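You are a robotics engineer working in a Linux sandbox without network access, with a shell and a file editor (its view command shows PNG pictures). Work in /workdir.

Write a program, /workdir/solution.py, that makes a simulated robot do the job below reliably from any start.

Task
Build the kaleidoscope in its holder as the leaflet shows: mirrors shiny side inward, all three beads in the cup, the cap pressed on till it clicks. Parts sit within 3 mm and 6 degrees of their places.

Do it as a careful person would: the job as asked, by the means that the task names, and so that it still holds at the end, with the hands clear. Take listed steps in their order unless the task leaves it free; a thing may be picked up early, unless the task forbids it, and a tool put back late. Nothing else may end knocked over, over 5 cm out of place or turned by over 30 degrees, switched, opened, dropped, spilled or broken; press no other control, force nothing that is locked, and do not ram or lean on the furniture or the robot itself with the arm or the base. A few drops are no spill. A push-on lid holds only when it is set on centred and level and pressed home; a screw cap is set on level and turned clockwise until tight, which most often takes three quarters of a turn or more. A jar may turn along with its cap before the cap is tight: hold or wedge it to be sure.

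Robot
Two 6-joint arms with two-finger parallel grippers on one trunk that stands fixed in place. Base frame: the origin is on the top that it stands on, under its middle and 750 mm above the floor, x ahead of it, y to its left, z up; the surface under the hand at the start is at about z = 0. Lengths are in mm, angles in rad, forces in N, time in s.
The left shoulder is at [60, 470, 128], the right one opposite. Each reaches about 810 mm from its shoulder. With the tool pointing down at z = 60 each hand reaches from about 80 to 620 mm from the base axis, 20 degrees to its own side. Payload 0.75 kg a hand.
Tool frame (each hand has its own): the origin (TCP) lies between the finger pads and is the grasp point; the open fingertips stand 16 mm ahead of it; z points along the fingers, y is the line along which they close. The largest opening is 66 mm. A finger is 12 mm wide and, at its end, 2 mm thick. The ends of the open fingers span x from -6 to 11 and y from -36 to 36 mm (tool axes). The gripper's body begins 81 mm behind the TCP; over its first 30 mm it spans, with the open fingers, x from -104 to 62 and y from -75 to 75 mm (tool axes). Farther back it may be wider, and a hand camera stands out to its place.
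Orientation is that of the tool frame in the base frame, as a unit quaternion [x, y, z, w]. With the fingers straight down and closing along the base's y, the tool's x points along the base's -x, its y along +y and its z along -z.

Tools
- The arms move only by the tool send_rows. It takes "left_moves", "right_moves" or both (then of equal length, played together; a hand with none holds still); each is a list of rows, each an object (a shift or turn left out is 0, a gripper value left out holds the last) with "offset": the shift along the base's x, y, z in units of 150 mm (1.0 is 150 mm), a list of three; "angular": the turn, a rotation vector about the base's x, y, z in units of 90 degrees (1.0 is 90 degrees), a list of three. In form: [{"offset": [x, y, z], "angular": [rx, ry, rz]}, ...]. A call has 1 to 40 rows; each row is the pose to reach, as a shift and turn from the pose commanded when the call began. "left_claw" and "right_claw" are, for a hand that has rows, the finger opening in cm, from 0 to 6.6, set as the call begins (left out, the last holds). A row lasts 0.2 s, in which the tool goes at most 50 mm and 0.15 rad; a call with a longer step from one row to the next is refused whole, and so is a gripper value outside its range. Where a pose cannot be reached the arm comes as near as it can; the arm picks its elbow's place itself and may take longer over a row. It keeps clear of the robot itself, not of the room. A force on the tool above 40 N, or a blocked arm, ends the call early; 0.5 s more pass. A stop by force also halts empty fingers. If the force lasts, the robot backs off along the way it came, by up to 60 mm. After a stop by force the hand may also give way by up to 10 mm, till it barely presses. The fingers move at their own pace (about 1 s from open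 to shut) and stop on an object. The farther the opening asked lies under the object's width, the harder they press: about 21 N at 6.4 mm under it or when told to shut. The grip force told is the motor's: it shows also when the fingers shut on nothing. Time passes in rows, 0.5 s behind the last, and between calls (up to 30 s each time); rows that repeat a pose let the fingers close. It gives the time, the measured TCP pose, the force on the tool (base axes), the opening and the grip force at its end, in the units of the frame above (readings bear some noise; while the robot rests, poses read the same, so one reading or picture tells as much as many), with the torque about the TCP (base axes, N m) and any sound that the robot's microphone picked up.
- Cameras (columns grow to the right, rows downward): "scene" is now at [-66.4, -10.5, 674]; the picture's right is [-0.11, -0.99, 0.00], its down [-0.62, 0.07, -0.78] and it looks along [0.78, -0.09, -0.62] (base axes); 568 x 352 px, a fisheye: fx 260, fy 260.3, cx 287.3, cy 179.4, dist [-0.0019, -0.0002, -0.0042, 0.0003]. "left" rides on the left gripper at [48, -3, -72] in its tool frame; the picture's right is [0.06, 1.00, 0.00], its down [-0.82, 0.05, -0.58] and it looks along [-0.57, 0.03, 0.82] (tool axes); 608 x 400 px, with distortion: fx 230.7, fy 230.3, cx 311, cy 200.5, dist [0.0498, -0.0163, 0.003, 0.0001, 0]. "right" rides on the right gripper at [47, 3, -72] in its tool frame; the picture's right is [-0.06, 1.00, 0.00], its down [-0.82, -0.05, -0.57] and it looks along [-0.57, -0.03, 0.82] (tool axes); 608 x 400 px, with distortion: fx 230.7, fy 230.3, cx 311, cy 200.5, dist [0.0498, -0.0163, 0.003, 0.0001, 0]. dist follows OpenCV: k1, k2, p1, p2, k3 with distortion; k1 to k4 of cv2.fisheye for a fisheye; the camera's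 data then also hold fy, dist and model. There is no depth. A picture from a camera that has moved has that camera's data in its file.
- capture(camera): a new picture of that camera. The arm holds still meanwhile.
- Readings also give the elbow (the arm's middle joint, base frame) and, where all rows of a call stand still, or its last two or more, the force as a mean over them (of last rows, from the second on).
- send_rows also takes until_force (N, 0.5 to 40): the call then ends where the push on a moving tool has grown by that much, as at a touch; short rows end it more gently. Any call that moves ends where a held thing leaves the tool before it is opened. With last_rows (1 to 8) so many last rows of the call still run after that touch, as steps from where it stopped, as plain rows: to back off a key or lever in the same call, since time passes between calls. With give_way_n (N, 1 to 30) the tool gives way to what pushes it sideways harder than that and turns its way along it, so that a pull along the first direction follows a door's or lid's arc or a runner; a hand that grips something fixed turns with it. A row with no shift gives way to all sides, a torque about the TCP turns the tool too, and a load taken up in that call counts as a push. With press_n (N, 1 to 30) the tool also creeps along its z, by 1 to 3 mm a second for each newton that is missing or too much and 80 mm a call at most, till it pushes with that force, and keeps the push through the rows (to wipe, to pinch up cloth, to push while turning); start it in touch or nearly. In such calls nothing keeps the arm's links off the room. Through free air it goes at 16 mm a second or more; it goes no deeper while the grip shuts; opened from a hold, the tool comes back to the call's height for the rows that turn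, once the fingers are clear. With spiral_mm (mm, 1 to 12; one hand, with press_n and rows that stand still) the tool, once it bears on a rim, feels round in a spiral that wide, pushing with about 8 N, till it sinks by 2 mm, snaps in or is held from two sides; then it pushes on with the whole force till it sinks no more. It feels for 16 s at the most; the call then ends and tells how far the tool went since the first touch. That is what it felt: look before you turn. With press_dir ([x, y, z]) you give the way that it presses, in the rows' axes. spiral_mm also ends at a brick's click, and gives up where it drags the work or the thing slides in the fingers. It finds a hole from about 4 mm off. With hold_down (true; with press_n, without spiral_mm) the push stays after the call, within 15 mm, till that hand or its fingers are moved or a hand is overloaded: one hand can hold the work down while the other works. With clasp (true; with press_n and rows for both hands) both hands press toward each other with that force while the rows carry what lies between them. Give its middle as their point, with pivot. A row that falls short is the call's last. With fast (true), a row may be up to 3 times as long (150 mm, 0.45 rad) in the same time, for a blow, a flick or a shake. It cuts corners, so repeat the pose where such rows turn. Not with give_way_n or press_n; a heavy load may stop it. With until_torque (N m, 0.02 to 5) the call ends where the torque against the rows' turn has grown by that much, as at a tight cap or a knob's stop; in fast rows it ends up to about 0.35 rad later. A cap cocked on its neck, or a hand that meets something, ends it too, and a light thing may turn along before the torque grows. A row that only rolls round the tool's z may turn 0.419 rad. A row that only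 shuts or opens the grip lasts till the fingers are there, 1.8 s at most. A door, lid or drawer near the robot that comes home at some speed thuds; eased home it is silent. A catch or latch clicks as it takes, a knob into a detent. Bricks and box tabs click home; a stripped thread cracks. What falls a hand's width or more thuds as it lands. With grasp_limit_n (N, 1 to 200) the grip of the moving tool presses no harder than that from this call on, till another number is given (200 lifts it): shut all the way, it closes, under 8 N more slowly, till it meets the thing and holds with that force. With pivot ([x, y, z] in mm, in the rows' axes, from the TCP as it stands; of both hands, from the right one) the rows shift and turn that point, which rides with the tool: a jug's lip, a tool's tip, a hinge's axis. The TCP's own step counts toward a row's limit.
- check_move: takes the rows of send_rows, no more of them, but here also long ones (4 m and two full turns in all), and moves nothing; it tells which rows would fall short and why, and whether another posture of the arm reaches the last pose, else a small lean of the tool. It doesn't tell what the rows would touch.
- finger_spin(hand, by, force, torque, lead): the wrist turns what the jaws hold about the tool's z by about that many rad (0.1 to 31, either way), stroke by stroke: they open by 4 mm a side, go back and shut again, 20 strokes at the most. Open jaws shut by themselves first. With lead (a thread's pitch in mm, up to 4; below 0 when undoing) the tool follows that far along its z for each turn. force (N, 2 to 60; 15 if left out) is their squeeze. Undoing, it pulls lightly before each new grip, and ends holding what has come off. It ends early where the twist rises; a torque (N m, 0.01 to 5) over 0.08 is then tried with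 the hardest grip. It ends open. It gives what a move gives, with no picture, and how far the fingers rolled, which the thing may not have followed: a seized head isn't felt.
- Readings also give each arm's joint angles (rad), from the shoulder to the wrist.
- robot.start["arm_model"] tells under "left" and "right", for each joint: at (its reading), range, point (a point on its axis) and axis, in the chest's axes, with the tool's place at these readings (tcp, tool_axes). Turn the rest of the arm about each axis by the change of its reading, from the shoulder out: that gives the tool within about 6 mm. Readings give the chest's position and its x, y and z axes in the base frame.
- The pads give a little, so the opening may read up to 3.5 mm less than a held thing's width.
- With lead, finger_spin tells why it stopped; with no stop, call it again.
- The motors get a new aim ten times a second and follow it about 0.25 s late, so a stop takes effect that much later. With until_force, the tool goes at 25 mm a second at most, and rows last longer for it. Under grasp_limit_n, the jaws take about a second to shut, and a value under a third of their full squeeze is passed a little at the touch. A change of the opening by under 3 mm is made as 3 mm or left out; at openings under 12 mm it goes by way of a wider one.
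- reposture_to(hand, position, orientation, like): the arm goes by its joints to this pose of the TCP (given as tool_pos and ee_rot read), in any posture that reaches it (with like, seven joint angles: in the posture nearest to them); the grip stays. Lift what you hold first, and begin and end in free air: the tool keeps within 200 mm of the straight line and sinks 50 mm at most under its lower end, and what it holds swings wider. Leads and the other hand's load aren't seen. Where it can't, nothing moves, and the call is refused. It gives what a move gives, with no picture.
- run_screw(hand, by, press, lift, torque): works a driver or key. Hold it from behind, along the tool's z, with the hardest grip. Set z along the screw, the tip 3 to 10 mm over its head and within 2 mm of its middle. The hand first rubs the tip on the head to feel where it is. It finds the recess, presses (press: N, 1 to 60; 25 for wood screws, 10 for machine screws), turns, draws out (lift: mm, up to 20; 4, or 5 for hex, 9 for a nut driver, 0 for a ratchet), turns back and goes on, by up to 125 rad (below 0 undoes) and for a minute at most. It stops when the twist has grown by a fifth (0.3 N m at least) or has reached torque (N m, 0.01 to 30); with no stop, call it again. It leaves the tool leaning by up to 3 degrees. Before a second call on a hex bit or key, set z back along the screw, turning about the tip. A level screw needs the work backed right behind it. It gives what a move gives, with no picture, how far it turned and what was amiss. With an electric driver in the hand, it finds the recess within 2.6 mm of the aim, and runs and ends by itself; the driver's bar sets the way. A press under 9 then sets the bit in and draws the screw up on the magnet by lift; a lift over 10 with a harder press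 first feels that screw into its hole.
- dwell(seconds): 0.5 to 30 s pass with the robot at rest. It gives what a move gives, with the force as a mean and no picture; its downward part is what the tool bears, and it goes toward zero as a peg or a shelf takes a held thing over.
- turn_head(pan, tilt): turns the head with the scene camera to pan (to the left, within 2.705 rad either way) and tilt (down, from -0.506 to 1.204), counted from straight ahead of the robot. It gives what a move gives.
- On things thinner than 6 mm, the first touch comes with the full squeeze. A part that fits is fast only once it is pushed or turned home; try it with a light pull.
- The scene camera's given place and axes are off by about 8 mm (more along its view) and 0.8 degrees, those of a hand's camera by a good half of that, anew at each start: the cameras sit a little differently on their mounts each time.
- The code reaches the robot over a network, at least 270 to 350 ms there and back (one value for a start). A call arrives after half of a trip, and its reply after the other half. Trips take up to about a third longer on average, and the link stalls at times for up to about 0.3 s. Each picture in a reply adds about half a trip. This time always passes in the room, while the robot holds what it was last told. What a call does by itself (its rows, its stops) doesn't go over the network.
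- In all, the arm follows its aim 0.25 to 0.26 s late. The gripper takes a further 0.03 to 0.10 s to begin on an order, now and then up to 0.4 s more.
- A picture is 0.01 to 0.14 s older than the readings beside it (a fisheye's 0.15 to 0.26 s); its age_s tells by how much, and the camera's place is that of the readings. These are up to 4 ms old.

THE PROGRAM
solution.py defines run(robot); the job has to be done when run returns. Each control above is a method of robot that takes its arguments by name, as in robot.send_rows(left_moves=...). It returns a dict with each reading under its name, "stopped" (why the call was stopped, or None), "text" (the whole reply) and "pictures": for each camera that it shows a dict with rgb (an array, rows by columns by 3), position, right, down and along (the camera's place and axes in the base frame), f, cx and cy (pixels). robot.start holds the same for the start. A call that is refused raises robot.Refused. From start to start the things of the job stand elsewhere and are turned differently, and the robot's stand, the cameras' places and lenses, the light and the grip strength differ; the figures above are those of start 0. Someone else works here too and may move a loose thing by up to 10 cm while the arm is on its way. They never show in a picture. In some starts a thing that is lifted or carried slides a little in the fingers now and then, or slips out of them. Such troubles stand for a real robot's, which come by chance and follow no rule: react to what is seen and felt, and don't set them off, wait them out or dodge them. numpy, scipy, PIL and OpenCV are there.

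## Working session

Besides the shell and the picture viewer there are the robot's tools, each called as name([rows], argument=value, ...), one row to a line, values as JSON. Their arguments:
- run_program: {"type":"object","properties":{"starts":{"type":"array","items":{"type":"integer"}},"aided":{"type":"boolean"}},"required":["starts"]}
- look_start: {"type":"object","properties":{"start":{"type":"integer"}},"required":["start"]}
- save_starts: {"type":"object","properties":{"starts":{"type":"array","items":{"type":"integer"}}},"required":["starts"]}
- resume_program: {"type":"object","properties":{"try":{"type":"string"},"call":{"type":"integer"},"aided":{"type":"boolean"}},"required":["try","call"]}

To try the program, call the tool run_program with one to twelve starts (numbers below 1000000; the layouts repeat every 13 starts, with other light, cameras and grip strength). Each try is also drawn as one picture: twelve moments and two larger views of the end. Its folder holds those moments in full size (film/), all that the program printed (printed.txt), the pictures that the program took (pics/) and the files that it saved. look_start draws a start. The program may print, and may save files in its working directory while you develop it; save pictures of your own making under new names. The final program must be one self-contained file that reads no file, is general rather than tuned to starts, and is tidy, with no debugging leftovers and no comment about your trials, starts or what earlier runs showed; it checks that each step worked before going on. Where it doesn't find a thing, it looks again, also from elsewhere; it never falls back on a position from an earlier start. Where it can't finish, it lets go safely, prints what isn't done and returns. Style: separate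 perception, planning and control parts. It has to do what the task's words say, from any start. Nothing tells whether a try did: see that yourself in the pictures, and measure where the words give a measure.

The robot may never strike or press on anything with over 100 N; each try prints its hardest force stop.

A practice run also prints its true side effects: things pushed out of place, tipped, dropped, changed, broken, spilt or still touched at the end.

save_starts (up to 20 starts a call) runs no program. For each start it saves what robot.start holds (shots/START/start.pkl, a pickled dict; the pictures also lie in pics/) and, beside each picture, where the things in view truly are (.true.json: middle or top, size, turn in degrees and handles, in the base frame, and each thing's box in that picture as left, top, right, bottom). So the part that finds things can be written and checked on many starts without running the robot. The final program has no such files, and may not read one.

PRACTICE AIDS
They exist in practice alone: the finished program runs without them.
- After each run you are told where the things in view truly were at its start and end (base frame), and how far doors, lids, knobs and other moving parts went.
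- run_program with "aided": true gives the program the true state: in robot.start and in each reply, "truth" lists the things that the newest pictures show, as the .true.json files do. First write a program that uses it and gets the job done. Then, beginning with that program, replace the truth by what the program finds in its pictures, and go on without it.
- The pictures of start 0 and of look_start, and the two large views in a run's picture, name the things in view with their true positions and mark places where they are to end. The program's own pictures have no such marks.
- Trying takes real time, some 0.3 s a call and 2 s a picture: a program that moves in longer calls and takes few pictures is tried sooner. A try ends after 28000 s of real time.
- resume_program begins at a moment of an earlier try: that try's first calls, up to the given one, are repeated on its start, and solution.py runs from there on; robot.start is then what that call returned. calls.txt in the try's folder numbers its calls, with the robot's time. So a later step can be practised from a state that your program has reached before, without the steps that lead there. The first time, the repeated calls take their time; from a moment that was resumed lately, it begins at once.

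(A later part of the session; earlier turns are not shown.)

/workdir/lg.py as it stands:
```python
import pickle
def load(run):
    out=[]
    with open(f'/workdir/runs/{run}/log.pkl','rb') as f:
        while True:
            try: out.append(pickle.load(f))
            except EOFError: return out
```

```bash
cd /workdir && cat src/c_views.py && cat src/d_calibration.py
```

```text
# ======================================================================================
# Perception: pictures and edges
# ======================================================================================
# Colours are logarithms of red, green and blue relative to the grey board. An edge test
# rates, from 0 to 1, the pair of colours found inside and outside of a model's edge.

Shot = namedtuple('Shot', 'picture opening')
Edge = namedtuple('Edge', 'points tangents outward test thin', defaults=[False])
Match = namedtuple('Match', 'points pixels normals misses expected')


def warmth(colour):
    return colour[..., 0] - colour[..., 2]


def redness(colour):
    return colour[..., 0] - colour[..., 1]


def greenness(colour):
    return colour[..., 1] - np.maximum(colour[..., 0], (colour[..., 0] + colour[..., 2]) / 2)


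def yellowness(colour):
    return np.minimum(colour[..., 0], colour[..., 1]) - colour[..., 2]


def blueness(colour):
    return colour[..., 2] - (colour[..., 0] + colour[..., 1]) / 2


def lightness(colour):
    return colour.max(-1)


def lit(colour):
    return ramp(lightness(colour), -1.1, -0.75)


def greyish(colour):
    return lit(colour) * ramp(np.ptp(colour, axis=-1), 0.42, 0.27)


def warm_on_board(inner, outer):
    return ramp(warmth(inner) - warmth(outer), 0.03, 0.13) * greyish(outer) * lit(inner)


def board_on_table(inner, outer):
    brighter = ramp(outer[..., 0] - inner[..., 0], -0.25, -0.05)
    return warm_on_board(outer, inner) * ramp(redness(outer), 0.6, 0.4) * brighter


def wood_on_board(inner, outer):
    return warm_on_board(inner, outer) * ramp(redness(inner), 0.7, 0.5)


def tube_edge(inner, outer):
    return ramp(blueness(inner), 0.2, 0.4) * ramp(blueness(outer), 0.25, 0.15) * lit(outer)


def finger_edge(inner, outer):
    return ramp(lightness(outer) - lightness(inner), 0.4, 0.7) * ramp(lightness(inner), -0.5, -0.8)


def straight_edge(start, end, outward, test, step):
    start, end = np.asarray(start, float), np.asarray(end, float)
    count = max(2, int(np.linalg.norm(end - start) / step))
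    points = start + (np.arange(count)[:, None] + 0.5) / count * (end - start)
    return Edge(points, np.tile(unit(end - start), (count, 1)), np.tile(outward, (count, 1)), test)


def rectangle_edges(xs, ys, z, test, step):
    sides = [straight_edge([x, ys[0], z], [x, ys[1], z], way * X, test, step)
             for x, way in zip(xs, (-1, 1))]
    return sides + [straight_edge([xs[0], y, z], [xs[1], y, z], way * Y, test, step)
                    for y, way in zip(ys, (-1, 1))]


def circle_edge(radius, z, test, count=48, inward=False):
    angles = np.arange(count) * 2 * np.pi / count
    radial = np.column_stack([np.cos(angles), np.sin(angles), 0 * angles])
    return Edge(radius * radial + z * Z, np.cross(Z, radial), -radial if inward else radial, test)


def part_of(edge, keep):
    return Edge(edge.points[keep], edge.tangents[keep], edge.outward[keep], *edge[3:])


def carried(pose, edge):
    turn = pose[:3, :3].T
    return Edge(place(pose, edge.points), edge.tangents @ turn, edge.outward @ turn, *edge[3:])


def rim_outline(eye, radius, z, way, test, count=48):
    """The part of a cylinder's top (way 1) or bottom (way -1) rim that bounds its image."""
    rim = circle_edge(radius, z, test, count)
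    in_front = ((eye - rim.points) * rim.outward).sum(1) > 0
    keep = in_front != (way * (eye[2] - z) > 0)
    return part_of(rim._replace(outward=rim.outward + way * Z), keep)


def side_outlines(eye, radius, low, high, test, step=4.0):
    """The two straight lines that bound a cylinder's image."""
    distance = np.hypot(eye[0], eye[1])
    if distance < 1.2 * radius:
        return []
    angles = np.arctan2(eye[1], eye[0]) + np.array([1, -1]) * np.arccos(radius / distance)
    ways = np.column_stack([np.cos(angles), np.sin(angles), 0 * angles])
    return [straight_edge(radius * way + low * Z, radius * way + high * Z, way, test, step)
            for way in ways]


def cylinder_outline(eye, radius, low, high, test, count=48):
    return [rim_outline(eye, radius, high, 1, test, count),
            rim_outline(eye, radius, low, -1, test, count),
            *side_outlines(eye, radius, low, high, test)]


class View:
    """A picture together with the pose and the lens of its camera."""

    def __init__(self, picture, pose, lens=(0.0, 0.0, 0.0)):
        self.rgb = picture['rgb'].astype(np.float32)
        self.fisheye = picture['model'] == 'fisheye'
        self.distortion = np.array(picture['dist'], float)
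        self.focal = np.array([picture['f'], picture['fy']])
        self.centre = np.array([picture['cx'], picture['cy']])
        self.pose, self.lens = pose, np.array(lens, float)
        self.grey = np.median(self.rgb[::4, ::4].reshape(-1, 3), 0) + 1
        self.hidden = np.zeros(self.rgb.shape[:2], np.uint8)

    def eye(self, frame=None):
        """Where the camera is, seen from a frame."""
        return origin(self.pose if frame is None else inverse(frame) @ self.pose)

    def project(self, points):
        local = (points - origin(self.pose)) @ self.pose[:3, :3]
        flat = local[..., :2] / np.maximum(local[..., 2:], 1e-3)
        square = (flat ** 2).sum(-1, keepdims=True) + 1e-12
        if self.fisheye:
            angle = np.arctan(np.sqrt(square))
            stretch = np.polyval([*self.distortion[::-1], 1], angle ** 2)
            bent = flat * angle * stretch / np.sqrt(square)
        else:
            k1, k2, p1, p2 = self.distortion[:4]
            square = np.minimum(square, 3)
            bent = (flat * (1 + k1 * square + k2 * square ** 2 + 2 * (flat @ [[p2], [p1]]))
                    + square * [p2, p1])
        return bent * self.focal * (1 + self.lens[0]) + self.centre + self.lens[1:]

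    def sees(self, points, border=4):
        local = unit((points - origin(self.pose)) @ self.pose[:3, :3])
        pixels = self.project(points)
        size = np.array(self.rgb.shape[1::-1])
        within = ((pixels > border) & (pixels < size - 1 - border)).all(-1)
        within &= local[..., 2] > (0.3 if self.fisheye else 0.51)
        return within & (self.sample(pixels, self.hidden) == 0)

    def hide(self, pixels):
        cv2.fillPoly(self.hidden, [np.clip(pixels, -9999, 9999).astype(np.int32)], 255)

    def sample(self, pixels, image=None):
        """Values of the picture, or of an image of its size, at pixels of any shape."""
        image = self.rgb if image is None else image
        flat = np.clip(pixels.reshape(-1, 2), -9, 9999).astype(np.float32)
        padded = np.pad(flat, ((0, -len(flat) % 512 + 512), (0, 0))).reshape(-1, 512, 2)
        values = cv2.remap(image, padded, None, cv2.INTER_LINEAR, borderMode=cv2.BORDER_REPLICATE)
        values = values.reshape(-1, *image.shape[2:])[:len(flat)]
        return values.reshape(pixels.shape[:-1] + image.shape[2:])

    def colour(self, rgb):
        """Relative colours, with the tint restored that the camera washes out of highlights."""
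        colour = np.log(rgb / self.grey + 0.03)
        washed = 1.5 * ramp(rgb.max(-1, keepdims=True), 210, 250)
        return colour + washed * (colour - colour.max(-1, keepdims=True))

    def colour_at(self, points):
        return self.colour(self.sample(self.project(points)))

    def balance(self):
        """Takes the board, where it is not in the sun, for grey; says whether any of it shows."""
        x, y = grid(np.linspace(BOARD_X[0] + 10, BOARD_X[1] - 10, 40),
                    np.linspace(BOARD_Y[0] + 10, BOARD_Y[1] - 10, 90))
        points = np.column_stack([x, y, np.full(len(x), BOARD_TOP)])
        rgb = self.sample(self.project(points[self.sees(points)])) + 1
        colour = np.log(rgb)
        bright = lightness(colour) > np.percentile(np.log(self.rgb.max(2) + 1), 90) - 1.1
        plain = bright & (np.ptp(colour, axis=1) < 0.5) & (greenness(colour) < 0.15)
        if plain.sum() < 15:
            return False
        plain &= np.abs(warmth(colour) - np.percentile(warmth(colour[plain]), 25)) < 0.08
        if plain.any():
            self.grey = np.median(rgb[plain], 0)
        return bool(plain.any())

    def trace(self, edge, reach):
        """Looks for a model's edge up to reach pixels to either side of where it should be."""
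        edge = part_of(edge, self.sees(edge.points))
        pixels = self.project(edge.points)
        along = unit(self.project(edge.points + 0.1 * edge.tangents) - pixels)
        normals = along[:, ::-1] * [1, -1]
        outward = self.project(edge.points + 0.1 * edge.outward) - pixels
        normals *= np.sign((outward * normals).sum(1, keepdims=True))
        steps = np.arange(-reach - 3, reach + 3.01, 0.5)
        across = pixels[:, None] + steps[:, None] * normals[:, None]
        rgb = np.mean([self.sample(across + side * along[:, None]) for side in (-1, 0, 1)], 0)
        colour = self.colour(rgb)
        slope = np.linalg.norm((rgb[:, 4:] - rgb[:, :-4]) / self.grey, axis=2)[:, 2:-2]
        before, here, after = slope[:, :-2], slope[:, 1:-1], slope[:, 2:]
        rating = edge.test(colour[:, :-10], colour[:, 10:])
        if edge.thin:
            rating = np.maximum(rating, edge.test(colour[:, 3:-7], colour[:, 10:]))
        offsets = steps[5:-5]
        score = ((here >= before) & (here > after)) * np.minimum(here, 0.3) * rating
        score *= np.exp(-0.5 * (offsets / (reach + 1)) ** 2)
        best = np.arange(len(pixels)), score.argmax(1)
        curve = np.minimum(before[best] - 2 * here[best] + after[best], -1e-6)
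        misses = offsets[best[1]] + 0.25 * (before[best] - after[best]) / curve
        found = (score[best] > 0.025) & (rating[best] > 0.25)
        return Match(edge.points[found], pixels[found], normals[found], misses[found], len(pixels))

    def match(self, edges, reach):
        matches = [self.trace(edge, reach) for edge in edges]
        columns = list(zip(*matches))
        return Match(*map(np.concatenate, columns[:4]), sum(columns[4]))

    def share(self, edges):
        """The share of a model's edges that shows where it should."""
        match = self.match(edges, 2)
        return (np.abs(match.misses) < 1).sum() / (match.expected + 1)

    def sensitivity(self, match, frame):
        """How far matched points move across their edges as a frame carries them (n x 6)."""
        moved = self.project(match.points[:, None] + 0.01 * frame[:3, :3].T) - match.pixels[:, None]
        slopes = (moved * match.normals[:, None]).sum(2) / 0.01
        return np.hstack([slopes, np.cross(place(inverse(frame), match.points), slopes)])


def robust_step(slopes, misses, prior, current, noise):
    """The change of the unknowns that explains most misses, and what the misses tell of them."""
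    step = np.zeros(len(current))
    for scale in noise * np.array([3, 2, 1, 1]):
        weights = 1 / (scale ** 2 + (misses - slopes @ step) ** 2)
        information = slopes.T @ (slopes * weights[:, None])
        step = np.linalg.solve(information + prior, slopes.T @ (weights * misses) - prior @ current)
    return step, information


def narrowing(reach):
    """Search ranges in pixels for the rounds of a fit."""
    reaches = [2, 2]
    while reaches[0] < reach:
        reaches.insert(0, int(np.ceil(reaches[0] * 1.6)))
    return reaches
# ======================================================================================
# Perception: where the cameras and the arms truly are
# ======================================================================================

FINGER_LINES = (([8.82, 2.14, 16], [16.16, 17.83, -20], [1, 0.5, 0]),
                ([-1.57, -0.03, 16], [-14.48, 3.59, -20], [-1, -1, 0]))


def board_edges(eye):
    """Edges of everything that is fixed on the board."""
    edges = rectangle_edges(BOARD_X, BOARD_Y, BOARD_TOP, board_on_table, 10)
    edges += rectangle_edges(LABEL_X, LABEL_Y, BOARD_TOP, warm_on_board, 8)
    for x, y in RINGS:
        spot = np.array([x, y, 0])
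        ring = cylinder_outline(eye - spot, RING_RADIUS, BOARD_TOP, RING_TOP, wood_on_board, 10)
        edges += [carried(shift(spot), edge) for edge in ring[:2]]
    return edges + cylinder_outline(eye, HOLDER_RADIUS, BOARD_TOP, HOLDER_TOP, wood_on_board, 36)


def tube_edges(eye):
    rim = rim_outline(eye, TUBE_RADIUS, TUBE_TOP, 1, tube_edge)
    return [rim, *side_outlines(eye, TUBE_RADIUS, HOLDER_TOP + 5, TUBE_TOP, tube_edge, 5)]


def untouched_board_edges(eye):
    return board_edges(eye) + tube_edges(eye)


def finger_edges(opening):
    edges = []
    for (tip, root, outward), way in itertools.product(FINGER_LINES, (1, -1)):
        ends = (np.array([tip, root]) + opening / 2 * Y) * [1, way, 1]
        edge = straight_edge(*ends, np.multiply(outward, [1, way, 1]), finger_edge, 2.5)
        edges.append(part_of(edge, slice(1, None)))
    return edges


def hide_fingers(view, mount, opening):
    """Marks what the hand's own fingers cover."""
    tool = view.pose @ inverse(mount)
    for way in (1, -1):
        corners = (np.array([line[:2] for line in FINGER_LINES]) + opening / 2 * Y) * [1, way, 1]
        (outer_tip, outer_root), (inner_tip, inner_root) = view.project(place(tool, corners))
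        view.hide(np.array([outer_root + [way * 900, 0], outer_root, outer_tip, inner_tip,
                            inner_tip + 9 * (inner_root - inner_tip), [way * 999, 999]]))


def locate_camera(view, model, covariance, reach):
    """Moves a view's pose and lens until the model's edges fit, from several starts if in doubt.

    Returns what the edges alone say, as an information matrix and the offset from the
    fitted pose and lens that they would favour, and how many of them fit.
    """
    pose, lens, prior = view.pose, view.lens, np.linalg.inv(covariance)

    def descend(change):
        for pixels in narrowing(min(reach, 16)):
            view.pose, view.lens = pose @ from_twist(change[:6]), lens + change[6:]
            match = view.match(model(view.eye()), pixels)
            spread = ((match.pixels - view.centre) * match.normals).sum(1)
            slopes = np.column_stack([-view.sensitivity(match, view.pose), spread, match.normals])
            noise = max(0.5, pixels / 7)
            step, information = robust_step(slopes, match.misses, prior, change, noise)
            change = change + step
        return int((np.abs(match.misses - slopes @ step) < 0.8).sum()), change, information

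    others = 0 if reach < 12 else int(min(reach / 4, 7))
    starts = np.random.default_rng(0).multivariate_normal(np.zeros(9), covariance, others)
    count, change, information = max(map(descend, [np.zeros(9), *starts, *-starts]),
                                     key=lambda fit: fit[0] - fit[1] @ prior @ fit[1] / 2)
    view.pose, view.lens = pose @ from_twist(change[:6]), lens + change[6:]
    information = information / 2 + 1e-3 * prior
    return information, np.linalg.solve(information, prior @ change / 2), count


class Calibration:
    """Fits one arm's errors to all that its camera has seen of the board and of its fingers."""

    Sighting = namedtuple('Sighting', 'joints pose lens favoured information')
    UNMODELLED = np.diag(np.array([0.3, 0.3, 0.3, 0.001, 0.001, 0.001, 1e-5, 1e-3, 1e-3]) ** 2)

    def __init__(self, model):
        self.model = model
        self.forget()

    def forget(self):
        self.sightings, self.covariance = [], np.diag(self.model.SPREAD ** 2)
        self.model.errors = np.zeros(len(self.covariance))

    def linearised(self, joints, pose, lens):
        """Offset of the modelled camera from a pose and lens, and its slope over the errors.

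        Without joints the pose is that of the camera on the tool.
        """
        model, steps = self.model, 1e-3 * self.model.SPREAD
        errors = model.errors + np.vstack([0 * steps, np.diag(steps)])
        cameras = model.mount(errors) if joints is None else model.camera(joints, errors)
        offsets = np.hstack([to_twist(inverse(pose) @ cameras), errors[:, model.LENS] - lens])
        return offsets[0], (offsets[1:] - offsets[0]).T / steps

    def sight(self, view, joints, model):
        """Fits a view to a model's edges and learns from it; returns how many of them fit."""
        pose, lens = view.pose, view.lens
        slopes = self.linearised(joints, pose, lens)[1]
        covariance = slopes @ self.covariance @ slopes.T + 2 * self.UNMODELLED
        spread, distance = np.sqrt(np.diag(covariance)), 90 if joints is None else 300
        reach = 2.5 * view.focal[0] * (spread[:2].max() / distance + spread[3:5].max())
        information, favoured, count = locate_camera(view, model, covariance, reach)
        if joints is not None and DEBUG > 1: print('  sight', self.model.side, 'reach %.1f' % reach, count, to_twist(inverse(pose) @ view.pose) * [1, 1, 1, 57, 57, 57])  #D
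        if count < 20:
            view.pose, view.lens = pose, lens
            return count
        information = np.linalg.inv(np.linalg.inv(information) + self.UNMODELLED)
        self.sightings.append(self.Sighting(joints, view.pose, view.lens, favoured, information))
        self.refit()
        return count

    def view_of(self, shot):
        """A picture as a view from where its camera is believed to have been."""
        model = self.model
        joints = model.read_picture(shot.picture)
        view = View(shot.picture, model.camera(joints), model.errors[model.LENS])
        hide_fingers(view, model.mount(), shot.opening)
        view.balance()
        return view

    def look(self, shot, landmarks=board_edges):
        """Learns from a picture and returns it as a view."""
        self.sight(self.view_of(shot), self.model.read_picture(shot.picture), landmarks)
        return self.view_of(shot)

    def look_at_fingers(self, shot):
        view = View(shot.picture, self.model.mount(), self.model.errors[self.model.LENS])
        view.grey = self.view_of(shot).grey
        self.sight(view, None, lambda eye: finger_edges(shot.opening))

    def survey(self, shots):
        """Calibrates afresh from pictures taken with empty fingers; returns them as views."""
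        results = []
        for first in range(len(shots)):
            self.forget()
            for shot in shots[first:] + shots[:first] + shots[first:first + 1]:
                self.look_at_fingers(shot)
                self.look(shot, untouched_board_edges)
            views = [self.view_of(shot) for shot in shots]
            share = np.mean([view.share(untouched_board_edges(view.eye())) for view in views])
            if DEBUG: print('  survey', self.model.side, first, 'share %.2f' % share, 'errors %.1f' % np.abs(self.model.errors / self.model.SPREAD).max())  #D
            results.append((share, views, self.sightings, self.covariance, self.model.errors))
            if share > 0.7:
                break
        share, views, self.sightings, self.covariance, self.model.errors = max(
            results, key=lambda result: result[0])
        if share < 0.5:
            raise Trouble(f'the {self.model.side} camera does not make out the board')
        return views

    def refit(self):
        """One robust Gauss-Newton step over all sightings."""
        model = self.model
        prior = np.diag(model.SPREAD ** -2.0)
        curvature, gradient = prior.copy(), prior @ model.errors
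        for seen in self.sightings:
            offset, slopes = self.linearised(seen.joints, seen.pose, seen.lens)
            cost = offset @ seen.information @ offset
            weight = 1.0 if seen is self.sightings[-1] else 1 / (1 + cost / 25)
            pull = weight * slopes.T @ seen.information
            curvature += pull @ slopes
            gradient += pull @ (offset - seen.favoured)
        self.covariance = np.linalg.inv(curvature)
        model.errors = model.errors - self.covariance @ gradient
```

```bash
cd /workdir && cat ok.py && cat t18.py && grep -n "survey\|Trouble\|trouble" runs/035_start112385/dev.txt | head -40; ls runs/035_start112385 runs/035_start1100; cat runs/035_start1100/printed.txt
```

```text
"""end state of aided runs from the logged truth"""
import sys,glob,re,numpy as np
from lg import load
for d in sorted(glob.glob(f'runs/{sys.argv[1]}*')):
    L=load(d.split('/')[1]); C=[l for l in L if l[0]=='capture' and l[3].get('truth')]
    O=np.array([t for t in L[0][3]['truth'] if 'tube' in t['name']][0]['centre'])*[1,1,0]
    out=[]
    for w,n in (('mirror',3),('collar',1),('cup',1),('glass',3),('cap',1)):
        for l in C[::-1]:
            T=[t for t in l[3]['truth'] if w in t['name'].split() and np.hypot(*(t['centre']-O)[:2])<25]
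            if len(T)==n: break
        else: out.append(w+'?'); continue
        if w=='mirror':
            o=[]
            for t in T:
                p=t['centre']-O; yaw=t.get('yaw',t.get('turn')); o.append('r%.0f z%.0f t%d d%d'%(np.hypot(*p[:2]),p[2],t['tilt'],(yaw-np.degrees(np.arctan2(p[1],p[0]))+180)%360-180))
            out.append(','.join(o))
        else: out.append(w+' '+','.join('z%.0f'%t['centre'][2]+('' if w=='glass' else ' t%d'%t['tilt']) for t in T))
    print(d[-3:],' | '.join(out),'snaps',sum('snap' in ''.join(re.findall('heard:.*',l[3].get('text',''))) for l in L))
from vw import *
import glob,sys
for d in sorted(glob.glob('runs/02[023]_*'))[int(sys.argv[1])::2]:
    run=d.split('/')[1]; L=[l for l in load(run) if l[0]=='capture' and l[2]['camera']!='scene']
    S=[l for l in L if l[4] is None]; first=[l for l in L if l[4]][0]
    M={m.side:m for m in pickle.loads(first[5]['models'])}
    def view(l):
        c=Calibration.__new__(Calibration); c.model=M[l[2]['camera']]; return c.view_of(Shot(l[3]['pictures'][l[2]['camera']],l[5]['opening'][l[2]['camera']]))
    views=[view(l) for l in S]; out=[]
    for stand in STANDS:
        up=shift([*stand,BOARD_TOP+58]); seeing=[v for v in views if v.sees(origin(up)[None])[0]]
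        e=[green_behind(v,up) for v in seeing]
        out.append('%.2f (min %.2f n%d) sh %.2f'%(sum(e),min(e),len(e),find_standing_mirror(views,stand).share))
    print(run[-2:],' | '.join(out))
1:  survey left 0 share 0.52 errors 2.8
2:  survey left 1 share 0.24 errors 1.5
3:  survey left 2 share 0.28 errors 4.3
4:  survey left 3 share 0.12 errors 2.1
5:  survey left 0 share 0.46 errors 2.9
6:  survey left 1 share 0.23 errors 2.0
7:  survey left 2 share 0.28 errors 3.9
8:  survey left 3 share 0.13 errors 2.5
9:  survey left 4 share 0.48 errors 2.9
10:  survey left 5 share 0.24 errors 3.4
11:  survey left 6 share 0.26 errors 5.0
12:Trouble: the left camera does not make out the board.
13:  survey left 0 share 0.54 errors 2.9
14:  survey left 1 share 0.53 errors 3.0
15:  survey left 2 share 0.29 errors 4.9
16:  survey left 3 share 0.29 errors 3.0
17:  survey left 0 share 0.48 errors 3.0
18:  survey left 1 share 0.45 errors 2.9
19:  survey left 2 share 0.23 errors 4.7
20:  survey left 3 share 0.31 errors 3.3
21:  survey left 4 share 0.38 errors 3.5
22:  survey left 5 share 0.25 errors 3.2
23:  survey left 6 share 0.27 errors 4.3
24:Trouble: the left camera does not make out the board.
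25:  survey left 0 share 0.53 errors 2.9
26:  survey left 1 share 0.53 errors 3.0
27:  survey left 2 share 0.27 errors 5.1
28:  survey left 3 share 0.33 errors 3.2
29:  survey left 0 share 0.52 errors 3.0
30:  survey left 1 share 0.46 errors 2.9
31:  survey left 2 share 0.22 errors 4.2
32:  survey left 3 share 0.27 errors 2.7
33:  survey left 4 share 0.50 errors 3.0
34:  survey left 5 share 0.28 errors 3.7
35:  survey left 6 share 0.30 errors 4.1
36:  survey right 0 share 0.34 errors 5.8
37:  survey right 1 share 0.76 errors 3.7
38:  survey right 0 share 0.38 errors 4.8
39:  survey right 1 share 0.74 errors 3.6
runs/035_start1100:
calls.txt
dev.txt
film
film.png
log.pkl
pics
printed.txt
solution.py

runs/035_start112385:
calls.txt
dev.txt
film
film.png
log.pkl
pics
printed.txt
solution.py
Trouble: the yellow bead is no longer where it was.
BUILT 788.8 []
```

```bash
cd /workdir && cat src/a_head.py src/b_geometry.py src/e_things.py
```

```text
"""Builds the kaleidoscope: three mirrors, the collar, the cup, three beads and the cap.

All planning is done in the board's frame: the origin lies on the table under the tube's
axis, x points away from the robot, z up. Lengths are in mm, poses are 4 x 4 matrices.
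Both arms are calibrated against the board from their own pictures while they work.
"""
import itertools
import re
from collections import Counter, namedtuple

import cv2
import numpy as np
from scipy.spatial.distance import cdist
from scipy.spatial.transform import Rotation

# ======================================================================================
# The kit
# ======================================================================================

BOARD_X, BOARD_Y, BOARD_TOP = (-110.0, 230.0), (-400.0, 400.0), 9.0
LABEL_X, LABEL_Y = (199.7, 223.3), (-76.0, 76.0)
RINGS, RING_RADIUS, RING_TOP = ((60.0, 170.3), (60.0, 220.3), (60.0, 270.3)), 7.3, 12.0
HOLDER_RADIUS, HOLDER_TOP = 40.0, 43.0
TUBE_RADIUS, TUBE_TOP = 25.0, 141.0
STANDS = ((-11.0, -170.0), (-11.0, -230.0), (-11.0, -290.0))
MIRRORS = ('first mirror', 'second mirror', 'third mirror')
MIRROR_SIZE = np.array([2.0, 30.0, 116.0])
SLOT_FACINGS, SLOT_APOTHEM, SEATED_TOP = (-60.0, 60.0, 180.0), 11.7, 131.0
LEAFLET_WIDTH, LEAFLET_DEPTH, LEAFLET_HEIGHT, LEAFLET_LEAN = 420.0, 193.0, 265.0, 25.0
BEADS = ('red bead', 'yellow bead', 'green bead')
BEAD_RADIUS = 8.0
RADIUS = {'collar': 29.5, 'cup': 25.0, 'cap': 29.0, **dict.fromkeys(BEADS, BEAD_RADIUS)}
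FOOT_RADIUS = {**RADIUS, 'cup': 21.5, **dict.fromkeys(BEADS, 0.0)}
CUP_FOOT, CUP_BORE, CAP_WINDOW = 6.5, 22.0, 25.0
HEIGHT = {'collar': 22.0, 'cup': 35.0, 'cap': 41.0, **dict.fromkeys(BEADS, 2 * BEAD_RADIUS)}
SEAT = {'collar': 85.5, 'cup': 152.0, 'cap': 152.5}  # heights of the middles on the tube

DEBUG = 1  #D
class HOOK: note = staticmethod(lambda *a: None); check = staticmethod(lambda *a: None); nudge = staticmethod(lambda name, way: way)  #D
SIDES = {'left': 1, 'right': -1}
FULL_OPENING = 66.0


class Trouble(Exception):
    """A step did not work out."""


def kind_of(name):
    return 'mirror' if name in MIRRORS else name


def height_of(name):
    return MIRROR_SIZE[2] if kind_of(name) == 'mirror' else HEIGHT[name]
# ======================================================================================
# Geometry and kinematics
# ======================================================================================

X, Y, Z = np.eye(3)


def unit(vector):
    return vector / (np.linalg.norm(vector, axis=-1, keepdims=True) + 1e-12)


def ramp(value, low, high):
    """Goes from 0 at low to 1 at high."""
    return np.clip((value - low) / (high - low), 0, 1)


def shift(offset):
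    offset = np.asarray(offset, float)
    pose = np.tile(np.eye(4), offset.shape[:-1] + (1, 1))
    pose[..., :3, 3] = offset
    return pose


def about(axis, angle):
    """The turn about the coordinate axis of that number."""
    cos, sin = np.cos(angle), np.sin(angle)
    pose = np.tile(np.eye(4), np.shape(angle) + (1, 1))
    i, j = (axis + 1) % 3, (axis + 2) % 3
    pose[..., i, i], pose[..., i, j], pose[..., j, i], pose[..., j, j] = cos, -sin, sin, cos
    return pose


def yawed(degrees):
    return about(2, np.radians(degrees))


def from_twist(twist):
    """The pose of a shift and a rotation vector."""
    twist = np.asarray(twist, float)
    pose = shift(twist[..., :3])
    turn = Rotation.from_rotvec(twist[..., 3:].reshape(-1, 3)).as_matrix()
    pose[..., :3, :3] = turn.reshape(twist.shape[:-1] + (3, 3))
    return pose


def to_twist(pose):
    turn = Rotation.from_matrix(pose[..., :3, :3].reshape(-1, 3, 3)).as_rotvec()
    return np.concatenate([pose[..., :3, 3], turn.reshape(pose.shape[:-2] + (3,))], -1)


def inverse(pose):
    return np.linalg.inv(pose)


def place(pose, points):
    """Carries points (n x 3) by one pose or by many."""
    return points @ np.swapaxes(pose[..., :3, :3], -1, -2) + pose[..., None, :3, 3]


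def origin(pose):
    return pose[..., :3, 3]


def tilt_of(pose):
    """Degrees between a pose's z and the vertical."""
    return np.degrees(np.arccos(np.clip(pose[..., 2, 2], -1, 1)))


def pointing(heading, lean, roll=0.0):
    """Turn of a tool whose fingers lean from straight down toward a heading (degrees)."""
    return yawed(heading) @ about(1, np.pi - np.radians(lean)) @ yawed(roll)


def grid(*axes):
    """All combinations of the values, one array for each axis."""
    return [values.ravel() for values in np.meshgrid(*axes, indexing='ij')]


JOINT_AXES = (2, 1, 1, 0, 1, 0)
UPPER_ARM, FOREARM, HAND = np.array([59.55, 0.0, 300.0]), 300.0, 199.7
LINK_SHIFTS = shift([0 * X, 0 * X, UPPER_ARM, 0 * X, FOREARM * X, 0 * X])
WRIST_TO_TOOL = shift(HAND * X) @ about(1, np.pi / 2)
STRAIGHT_ELBOW = -np.arctan2(UPPER_ARM[2], UPPER_ARM[0])
LINK_WEIGHTS = np.array([0.0, 7.8, 4.9, 2.9, 2.0, 6.9])


def link_frames(joints):
    """The frames of the six links and of the tool, seen from the shoulder."""
    frames, frame = [], np.eye(4)
    for i, axis in enumerate(JOINT_AXES):
        frame = frame @ LINK_SHIFTS[i] @ about(axis, joints[..., i])
        frames.append(frame)
    return np.stack(frames + [frame @ WRIST_TO_TOOL], -3)


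def forward(joints):
    return link_frames(joints)[..., -1, :, :]


def joint_axes(frames):
    return np.stack([frames[..., i, :3, axis] for i, axis in enumerate(JOINT_AXES)], -2)


def jacobian(joints, point=None):
    """Shift of a point on the tool and turn of the tool for each joint (6 x 6)."""
    frames = link_frames(joints)
    spot = origin(frames[-1]) if point is None else place(frames[-1], point[None])[0]
    axes = joint_axes(frames)
    return np.vstack([np.cross(axes, spot - origin(frames[:6])).T, axes.T])


def gravity_torques(joints):
    """The arm's weight on each joint, in N m."""
    frames = link_frames(joints)
    points = origin(frames)
    middles = (points[..., :-1, :] + points[..., 1:, :]) / 2
    beyond = np.triu(np.ones((6, 6))) * LINK_WEIGHTS
    moments = beyond @ middles - beyond.sum(1)[:, None] * points[..., :6, :]
    return (np.cross(moments, -Z) * joint_axes(frames)).sum(-1) / 1000


def backward(pose):
    """Joint angles for a tool pose, elbow up and wrist bent down; NaN out of reach."""
    wrist = origin(pose) - HAND * pose[..., :3, 2]
    upper, span = np.linalg.norm(UPPER_ARM), np.linalg.norm(wrist, axis=-1)
    rise = np.arcsin(wrist[..., 2] / span)
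    with np.errstate(invalid='ignore'):
        at_shoulder = np.arccos((upper ** 2 + span ** 2 - FOREARM ** 2) / (2 * upper * span))
        at_wrist = np.arccos((FOREARM ** 2 + span ** 2 - upper ** 2) / (2 * FOREARM * span))
    waist = np.arctan2(wrist[..., 1], wrist[..., 0])
    shoulder = -STRAIGHT_ELBOW - rise - at_shoulder
    elbow = at_wrist - rise - shoulder
    rest = about(1, -shoulder - elbow) @ about(2, -waist) @ pose @ about(1, -np.pi / 2)
    return np.stack([waist, shoulder, elbow,
                     np.arctan2(rest[..., 1, 0], -rest[..., 2, 0]),
                     np.arccos(np.clip(rest[..., 0, 0], -1, 1)),
                     np.arctan2(rest[..., 0, 1], rest[..., 0, 2])], -1)


def camera_pose(picture):
    """The pose that a picture gives for its camera: x right, y down, z along the view."""
    pose = shift(picture['position'])
    axes = np.column_stack([picture['right'], picture['down'], picture['along']])
    pose[:3, :3] = Rotation.from_matrix(axes).as_matrix()
    return pose


class ArmModel:
    """One arm's kinematics, with the errors that make its true pose differ from the reading."""

    LIVE = [0, 1, 3, 4, 5, 6]
    BASE, OFFSETS, FLEX, MOUNT, LENS = (slice(0, 6), slice(6, 12), slice(12, 18),
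                                        slice(18, 24), slice(24, 27))
    SPREAD = np.array([12, 12, 3, 0.008, 0.008, 0.02,
                       0.012, 0.012, 0.012, 0.045, 0.045, 0.045,
                       1e-6, 0.004, 0.005, 0.01, 0.012, 1e-6,
                       4, 4, 4, 0.006, 0.006, 0.006,
                       0.004, 0.7, 0.7])

    def __init__(self, start, side):
        data = start['arm_model'][side]
        self.side = side
        self.shoulder = shift(np.array(start['chest position']) + data['point'][1])
        tool = shift(np.array(data['tcp']) - data['point'][1])
        tool[:3, :3] = Rotation.from_matrix(np.transpose(data['tool_axes'])).as_matrix()
        joints = backward(tool)
        given_axes = np.array(data['axis'])[self.LIVE]
        self.signs = np.sign((joint_axes(link_frames(joints)) * given_axes).sum(1))
        self.zeros = joints - self.signs * np.array(data['at'])[self.LIVE]
        ranges = self.signs[:, None] * np.array(data['range'])[self.LIVE] + self.zeros[:, None]
        self.low = np.maximum(ranges.min(1) + 0.03, [-2, -2, STRAIGHT_ELBOW + 0.2, -1.9, 0.3, -4])
        self.high = np.minimum(ranges.max(1) - 0.03, [2, 2, 2, 1.9, 3, 4])
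        tool = self.shoulder @ forward(self.read(start))
        self.given_mount = inverse(tool) @ camera_pose(start['pictures'][side])
        self.base = self.shoulder
        self.errors = np.zeros(len(self.SPREAD))

    def read(self, reply):
        """Joint angles from a reply, sharpened by its finer reading of the tool's place."""
        joints = self.signs * np.array(reply[f'{self.side}_joint angles'])[self.LIVE] + self.zeros
        miss = reply[f'{self.side}_tool_pos'] - origin(self.shoulder @ forward(joints))
        lever = jacobian(joints)[:3]
        return joints + lever.T @ np.linalg.solve(lever @ lever.T + 1e5 * np.eye(3), miss)

    def read_picture(self, picture):
        """Joint angles at which a picture of this arm's camera was taken."""
        return backward(inverse(self.shoulder) @ camera_pose(picture) @ inverse(self.given_mount))

    def as_read(self, joints):
        return [float(angle) for angle in np.insert((joints - self.zeros) * self.signs, 2, 0)]

    def bend(self, joints, errors):
        return errors[..., self.OFFSETS] + errors[..., self.FLEX] * gravity_torques(joints)

    def frames(self, joints):
        """True poses of the links and the tool."""
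        base = self.base @ from_twist(self.errors[self.BASE])
        return base @ link_frames(joints + self.bend(joints, self.errors))

    def tool(self, joints):
        return self.frames(joints)[..., -1, :, :]

    def mount(self, errors=None):
        """True pose of the camera on the tool."""
        errors = self.errors if errors is None else errors
        return self.given_mount @ from_twist(errors[..., self.MOUNT])

    def camera(self, joints, errors=None):
        errors = self.errors if errors is None else errors
        base = self.base @ from_twist(errors[..., self.BASE])
        return base @ forward(joints + self.bend(joints, errors)) @ self.mount(errors)

    def solve(self, pose):
        """Joint readings at which the tool truly has this pose; NaN where there are none."""
        true = backward(inverse(self.base @ from_twist(self.errors[self.BASE])) @ pose)
        joints = true - self.bend(true - self.errors[self.OFFSETS], self.errors)
        with np.errstate(invalid='ignore'):
            within = ((joints >= self.low) & (joints <= self.high)).all(-1)
        return np.where(within[..., None], joints, np.nan)

    def room(self, joints):
        """Radians left to the nearest joint limit."""
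        return np.minimum(joints - self.low, self.high - joints).min(-1)
# ======================================================================================
# Perception: the board, the leaflet and the parts
# ======================================================================================


def sweep(view, edges, poses, gap):
    """Rates many poses of a model by the colours at a gap to either side of its edges."""
    ratings = []
    for edge in edges:
        inner, outer = (view.colour_at(place(poses, edge.points + way * gap * edge.outward))
                        for way in (-1, 1))
        ratings.append(edge.test(inner, outer))
    return np.hstack(ratings).mean(1)


def cooler_inside(inner, outer):
    return ramp(warmth(outer) - warmth(inner), 0.02, 0.25)


def find_board(picture):
    """The board's pose in the robot's frame and the scene picture as a view in the board's."""
    view = View(picture, camera_pose(picture))
    outline = rectangle_edges(BOARD_X, BOARD_Y, BOARD_TOP, cooler_inside, 70)
    axis = straight_edge(60 * Z, 130 * Z, X, lambda inner, _: ramp(blueness(inner), 0.3, 0.6), 20)
    board = shift([450, 0, 0])
    for span, step, yaws in ((240, 10, range(-12, 13, 4)), (12, 2, (-4, 0, 4))):
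        x, y, yaw = grid(*[np.arange(-span, span + 1, step)] * 2, yaws)
        poses = board @ shift(np.column_stack([x, y, 0 * x])) @ yawed(yaw)
        ratings = sweep(view, outline, poses, step + 3) + sweep(view, [axis], poses, 0) / 2
        board = poses[(ratings - 1.5 * np.abs(poses[:, 0, 1])).argmax()]
    if DEBUG > 1: print('board', ratings.max())  #D
    if ratings.max() < 0.7:
        raise Trouble('the board is not in sight')
    view.pose = inverse(board) @ view.pose
    view.balance()
    spread = np.array([8, 8, 10, 0.015, 0.015, 0.015, 0.003, 0.5, 0.5])
    locate_camera(view, untouched_board_edges, np.diag(spread ** 2), 8)
    return board, view


def find_leaflet(view):
    """The middle of the leaflet's lower edge, from the white plate on which it stands."""
    half = LEAFLET_WIDTH / 2
    plate = rectangle_edges((-LEAFLET_DEPTH, 0), (-half, half), 1, cooler_inside, 25)
    outline = [plate[0], *(part_of(edge, edge.points[:, 0] < -25) for edge in plate[2:])]
    leaflet = shift([BOARD_X[0] - 70, 0, 0])
    for spans, step in (((80, 260, 12), 8), ((10, 10, 3), 2)):
        x, y, yaw = grid(*[np.arange(-span, span + 0.1, stride)
                           for span, stride in zip(spans, (step, step, step / 4))])
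        poses = leaflet @ shift(np.column_stack([x, y, 0 * x])) @ yawed(yaw)
        ratings = sweep(view, outline, poses, step + 3)
        leaflet = poses[ratings.argmax()]
    if DEBUG > 1: print('leaflet', ratings.max())  #D
    if ratings.max() < 0.25:
        raise Trouble('the leaflet is not in sight')
    return leaflet


def paleness(colour):
    return colour[..., 2] - 0.5 * np.maximum(blueness(colour), 0)


# What sets a part off from its surroundings: a colour feature, its least value and its step.
TINTS = {'mirror': (greenness, 0.1, 0.18),
         'collar': (redness, 0.6, 0.4),
         'cup': (paleness, -0.5, 0.09),
         'red bead': (redness, 0.5, 0.35),
         'yellow bead': (yellowness, 0.35, 0.25),
         'green bead': (greenness, 0.25, 0.2),
         'cap': (yellowness, 0.4, 0.3)}
# The share of a part's outline that must fit for it to count as found.
SURE = {'collar': 0.5, 'cup': 0.62, 'cap': 0.5,
        **dict.fromkeys(BEADS, 0.75), **dict.fromkeys(MIRRORS, 0.45)}
Fit = namedtuple('Fit', 'pose share')


def tint_test(name):
    feature, least, step = TINTS[kind_of(name)]
    return lambda inner, outer: (ramp(feature(inner) - feature(outer), step / 4, step)
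                                 * ramp(feature(inner), least - step / 2, least + step / 2))


def bead_outline(eye, test):
    way, distance = unit(eye), max(np.linalg.norm(eye), 2 * BEAD_RADIUS)
    frame = np.eye(4)
    frame[:3, :3] = Rotation.align_vectors(way, Z)[0].as_matrix()
    ahead = BEAD_RADIUS ** 2 / distance
    return [carried(frame, circle_edge(np.sqrt(BEAD_RADIUS ** 2 - ahead ** 2), ahead, test, 24))]


def any_contrast(inner, outer):
    return ramp(np.abs(inner - outer).max(-1), 0.08, 0.25) * 0.6


def mirror_outline(eye, test):
    """The borders of the faces in sight. The one toward x is shiny, the others are green."""
    half, axes = MIRROR_SIZE / 2, np.eye(3)

    def shows(axis, way):
        return way * eye[axis] > half[axis]

    edges = []
    for (face, beside), way, side in itertools.product(itertools.permutations(range(3), 2),
                                                       (1, -1), (1, -1)):
        middle = (way * axes[face] + side * axes[beside]) * half
        along = axes[3 - face - beside] * half
        if not shows(face, way) or along[0]:
            continue
        edge = straight_edge(middle - along, middle + along, side * axes[beside], test, 3)
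        if (face, way) == (0, 1):
            if not shows(beside, side) or unit(eye)[0] > 0.85:
                edges.append(edge._replace(test=any_contrast))
        elif not shows(beside, side) or (beside, side) == (0, 1):
            if unit(eye)[0] <= 0.85:
                edges.append(edge._replace(thin=True))
    return edges


def green_in_the_dark(inner, outer):
    return ramp(inner[..., 1] - outer[..., 1], 0.1, 0.4) * ramp(greenness(inner), 0.03, 0.15)


def seated_mirror_outline(_eye):
    """All that shows of a mirror inside the tube, from anywhere above: its top."""
    half = MIRROR_SIZE / 2
    sides = rectangle_edges(half[0] * np.array([-1, 1]), (2 - half[1], half[1] - 2), half[2],
                            green_in_the_dark, 2)
    return [edge._replace(thin=True) for edge in sides[:2]]


def outline_of(name):
    """A function from the eye's place, in a part's frame, to the part's edges."""
    test, half = tint_test(name), height_of(name) / 2

    def outline(eye):
        if name in BEADS:
            return bead_outline(eye, test)
        if kind_of(name) == 'mirror':
            return mirror_outline(eye, test)
        if name == 'cup':
            rims = [circle_edge(RADIUS[name], half, test),
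                    circle_edge(CUP_BORE, half, test, inward=True)]
            return [*(rim._replace(thin=True) for rim in rims),
                    *side_outlines(eye, RADIUS[name], CUP_FOOT - half, half, test, 2),
                    rim_outline(eye, FOOT_RADIUS[name], -half, -1, test)]
        edges = cylinder_outline(eye, RADIUS[name], -half, half, test)
        if name == 'cap' and eye[2] > half:
            edges[0] = edges[0]._replace(thin=True)
            edges.append(circle_edge(CAP_WINDOW, half, test, inward=True)._replace(thin=True))
        return edges

    return outline


def tube_and_cup_edges(eye):
    """The sides of the tube, and the cup that stands on it without its foot."""
    seat = shift(SEAT['cup'] * Z)
    cup = outline_of('cup')(eye - origin(seat))[:-1]
    return [*tube_edges(eye)[1:], *(carried(seat, edge) for edge in cup)]


def doubt(sideways, upward, tilt, turn=0.0):
    """Spread of a pose, from millimetres and degrees."""
    return np.array([sideways, sideways, upward, *np.radians([tilt, tilt, turn])]) + 1e-4


def fit_pose(views, outline, pose, spread, reach=6):
    """Moves a model until its outline fits the views, and tells which share of it does.

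    A seventh unknown is the number of pixels by which blur has swollen the outline.
    """
    prior, change = np.diag(np.append(spread, 0.4) ** -2.0), np.zeros(7)
    for pixels in narrowing(reach):
        moved = pose @ from_twist(change[:6])
        matches = [view.match([carried(moved, edge) for edge in outline(view.eye(moved))], pixels)
                   for view in views]
        slopes = np.vstack([view.sensitivity(match, moved) for view, match in zip(views, matches)])
        slopes = np.column_stack([slopes, np.ones(len(slopes))])
        misses = np.concatenate([match.misses for match in matches]) - change[6]
        redundancy = max(1, len(misses) / 20 / len(views))
        step = robust_step(slopes, misses, redundancy * prior, change, max(0.5, pixels / 7))[0]
        change = change + step
    ends = np.cumsum([len(match.misses) for match in matches])
    fitting = np.split(np.abs(misses - slopes @ step) < 1, ends)
    shares = sorted(fits.sum() / max(match.expected, 20) for fits, match in zip(fitting, matches))
    if DEBUG > 2: print('   swell %.2f' % change[6], np.round(shares, 2))  #D
    return Fit(pose @ from_twist(change[:6]), np.mean(shares[len(shares) // 3:]))


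def track(views, outline, pose, spread, enough=0.65, guesses=()):
    """Fits a model from its believed pose and, if that will not do, from other guesses."""
    best = fit_pose(views, outline, pose, spread, 8)
    around = pose @ from_twist(np.random.default_rng(0).normal(0, 2.5 * spread, (12, 6)))
    for start in [*guesses, *around]:
        if best.share >= enough:
            break
        fit = fit_pose(views, outline, start, 2 * spread, 12)
        if fit.share > best.share + 0.12:
            best = fit_pose(views, outline, fit.pose, spread, 3)
    return best


def hide_part(view, name, pose):
    """Marks what a part covers, so that it is not taken for what lies behind it."""
    edges = outline_of(name)(view.eye(pose))
    points = np.vstack([edge.points + 2 * edge.outward for edge in edges])
    view.hide(cv2.convexHull(view.project(place(pose, points)).astype(np.float32))[:, 0])


def resting_poses(name, spot):
    """How a round part may stand near a spot: on the board, across its edge or beside it."""
    limits = np.array([BOARD_X, BOARD_Y])
    beyond = np.abs(spot - limits.mean(1)) - np.ptp(limits, axis=1) / 2
    axis, foot, half = beyond.argmax(), FOOT_RADIUS[name], HEIGHT[name] / 2
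    poses = []
    if beyond[axis] < 5:
        poses.append(shift([*spot, BOARD_TOP + half]))
    if beyond[axis] > foot - 5:
        poses.append(shift([*spot, half]))
    if 0 < beyond[axis] < foot + 10 and foot:
        tilt = np.arctan(BOARD_TOP / (foot + max(beyond[axis] - half / 3, 0)))
        outward = np.eye(3)[axis] * np.sign(spot[axis])
        height = foot * np.sin(tilt) + half * np.cos(tilt)
        poses.append(from_twist([*spot, height, *np.cross(Z, outward) * tilt]))
    return poses


def likely_spots(views, name, count=8):
    """Places where the top of a round part seems to show in the views, best first."""
    cell, (feature, least, step) = 2.0, TINTS[name]
    x, y = np.meshgrid(np.arange(BOARD_X[0] - 130, BOARD_X[1] + 40, cell),
                       np.arange(BOARD_Y[0] - 80, BOARD_Y[1] + 80, cell))
    beyond = np.max([BOARD_X[0] - x, x - BOARD_X[1], np.abs(y) - BOARD_Y[1]], 0)
    top = BEAD_RADIUS if name in BEADS else HEIGHT[name]
    points = np.stack([x, y, top + BOARD_TOP * ramp(beyond, FOOT_RADIUS[name] + 1, 0)], -1)
    radii = np.hypot(*np.mgrid[-20:21, -20:21]) * cell - RADIUS[name]
    on, off = (radii < -0.5) & (radii > (-9 if name in BEADS else -3.5)), np.abs(radii - 6) < 3
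    kernel = on / on.sum() - 0.6 * off / off.sum()
    votes, voters = np.zeros(x.shape), np.ones(x.shape)
    for view in views:
        values, seen = feature(view.colour_at(points)), view.sees(points)
        contrast = ramp(values - cv2.GaussianBlur(values, None, 8 / cell), 0, 0.7 * step)
        evidence = contrast * (values > least - step / 2) * seen
        votes += np.maximum(cv2.filter2D(evidence, -1, kernel), 0) ** 2
        voters += seen
    votes = votes / voters * (np.hypot(x, y) > HOLDER_RADIUS + RADIUS[name] - 4)
    for stand in STANDS:
        votes[(np.abs(x - stand[0]) < 12) & (np.abs(y - stand[1]) < 23)] = 0
    peaks = np.flatnonzero((votes == cv2.dilate(votes, np.ones((9, 9)))) & (votes > 0.005))
    return points.reshape(-1, 3)[peaks[np.argsort(-votes.flat[peaks])[:count]], :2]


def near(centre, reach, shunned=()):
    """A test for spots that lie within reach of a centre, but not at one of the shunned places."""
    return lambda spot: (np.hypot(*(spot - centre[:2])) < reach
                         and all(np.hypot(*(spot - other[:2])) > 8 for other in shunned))


def find_round_part(views, name, plausible=lambda spot: True):
    """The best fit of a round part that stands at a plausible spot in the views."""
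    fits = [Fit(None, 0.0)]
    for spot in filter(plausible, likely_spots(views, name)):
        for pose in resting_poses(name, spot):
            seeing = [view for view in views if view.sees(origin(pose)[None], 10)[0]]
            if seeing:
                spread = doubt(5, 1, 0.5 + tilt_of(pose) / 5)
                fits.append(fit_pose(seeing, outline_of(name), pose, spread, 4))
                if DEBUG > 1: print('    ', name, origin(fits[-1].pose), len(seeing), '%.2f' % fits[-1].share)  #D
    return max(fits, key=lambda fit: fit.share)


def green_behind(view, mirror):
    """Evidence that a mirror's green face looks toward -x; below 0 where it looks toward x."""
    y, z = grid(np.arange(-9, 10, 3.0), np.arange(-35, 51, 5.0))
    points = place(mirror, np.column_stack([0 * y, y, z]))
    green = ramp(np.median(greenness(view.colour_at(points))), 0.15, 0.3)
    return -unit(view.eye(mirror))[0] * green * view.sees(points).mean()


def find_standing_mirror(views, stand):
    """The best fit of a mirror in a stand, whichever way it faces."""
    pose = shift([*stand, BOARD_TOP + MIRROR_SIZE[2] / 2])
    seeing = [view for view in views if view.sees(origin(pose)[None])[0]] or views
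    if sum(green_behind(view, pose) for view in seeing) < -0.05:
        pose = pose @ yawed(180)
    return fit_pose(seeing, outline_of('mirror'), pose, doubt(1, 0.3, 0.7, 1), 4)


def find_bead_in_cup(view, name, cup):
    x, y = grid(*[np.arange(-16, 17, 2.0)] * 2)
    poses = cup @ shift(np.column_stack([x, y, 0 * x]))
    ratings = sweep(view, outline_of(name)(view.eye(cup)), poses, 2.5)
    fit = fit_pose([view], outline_of(name), poses[ratings.argmax()], doubt(2, 2, 0), 4)
    HOOK.check('seat', name, fit)  #D
    return fit
```

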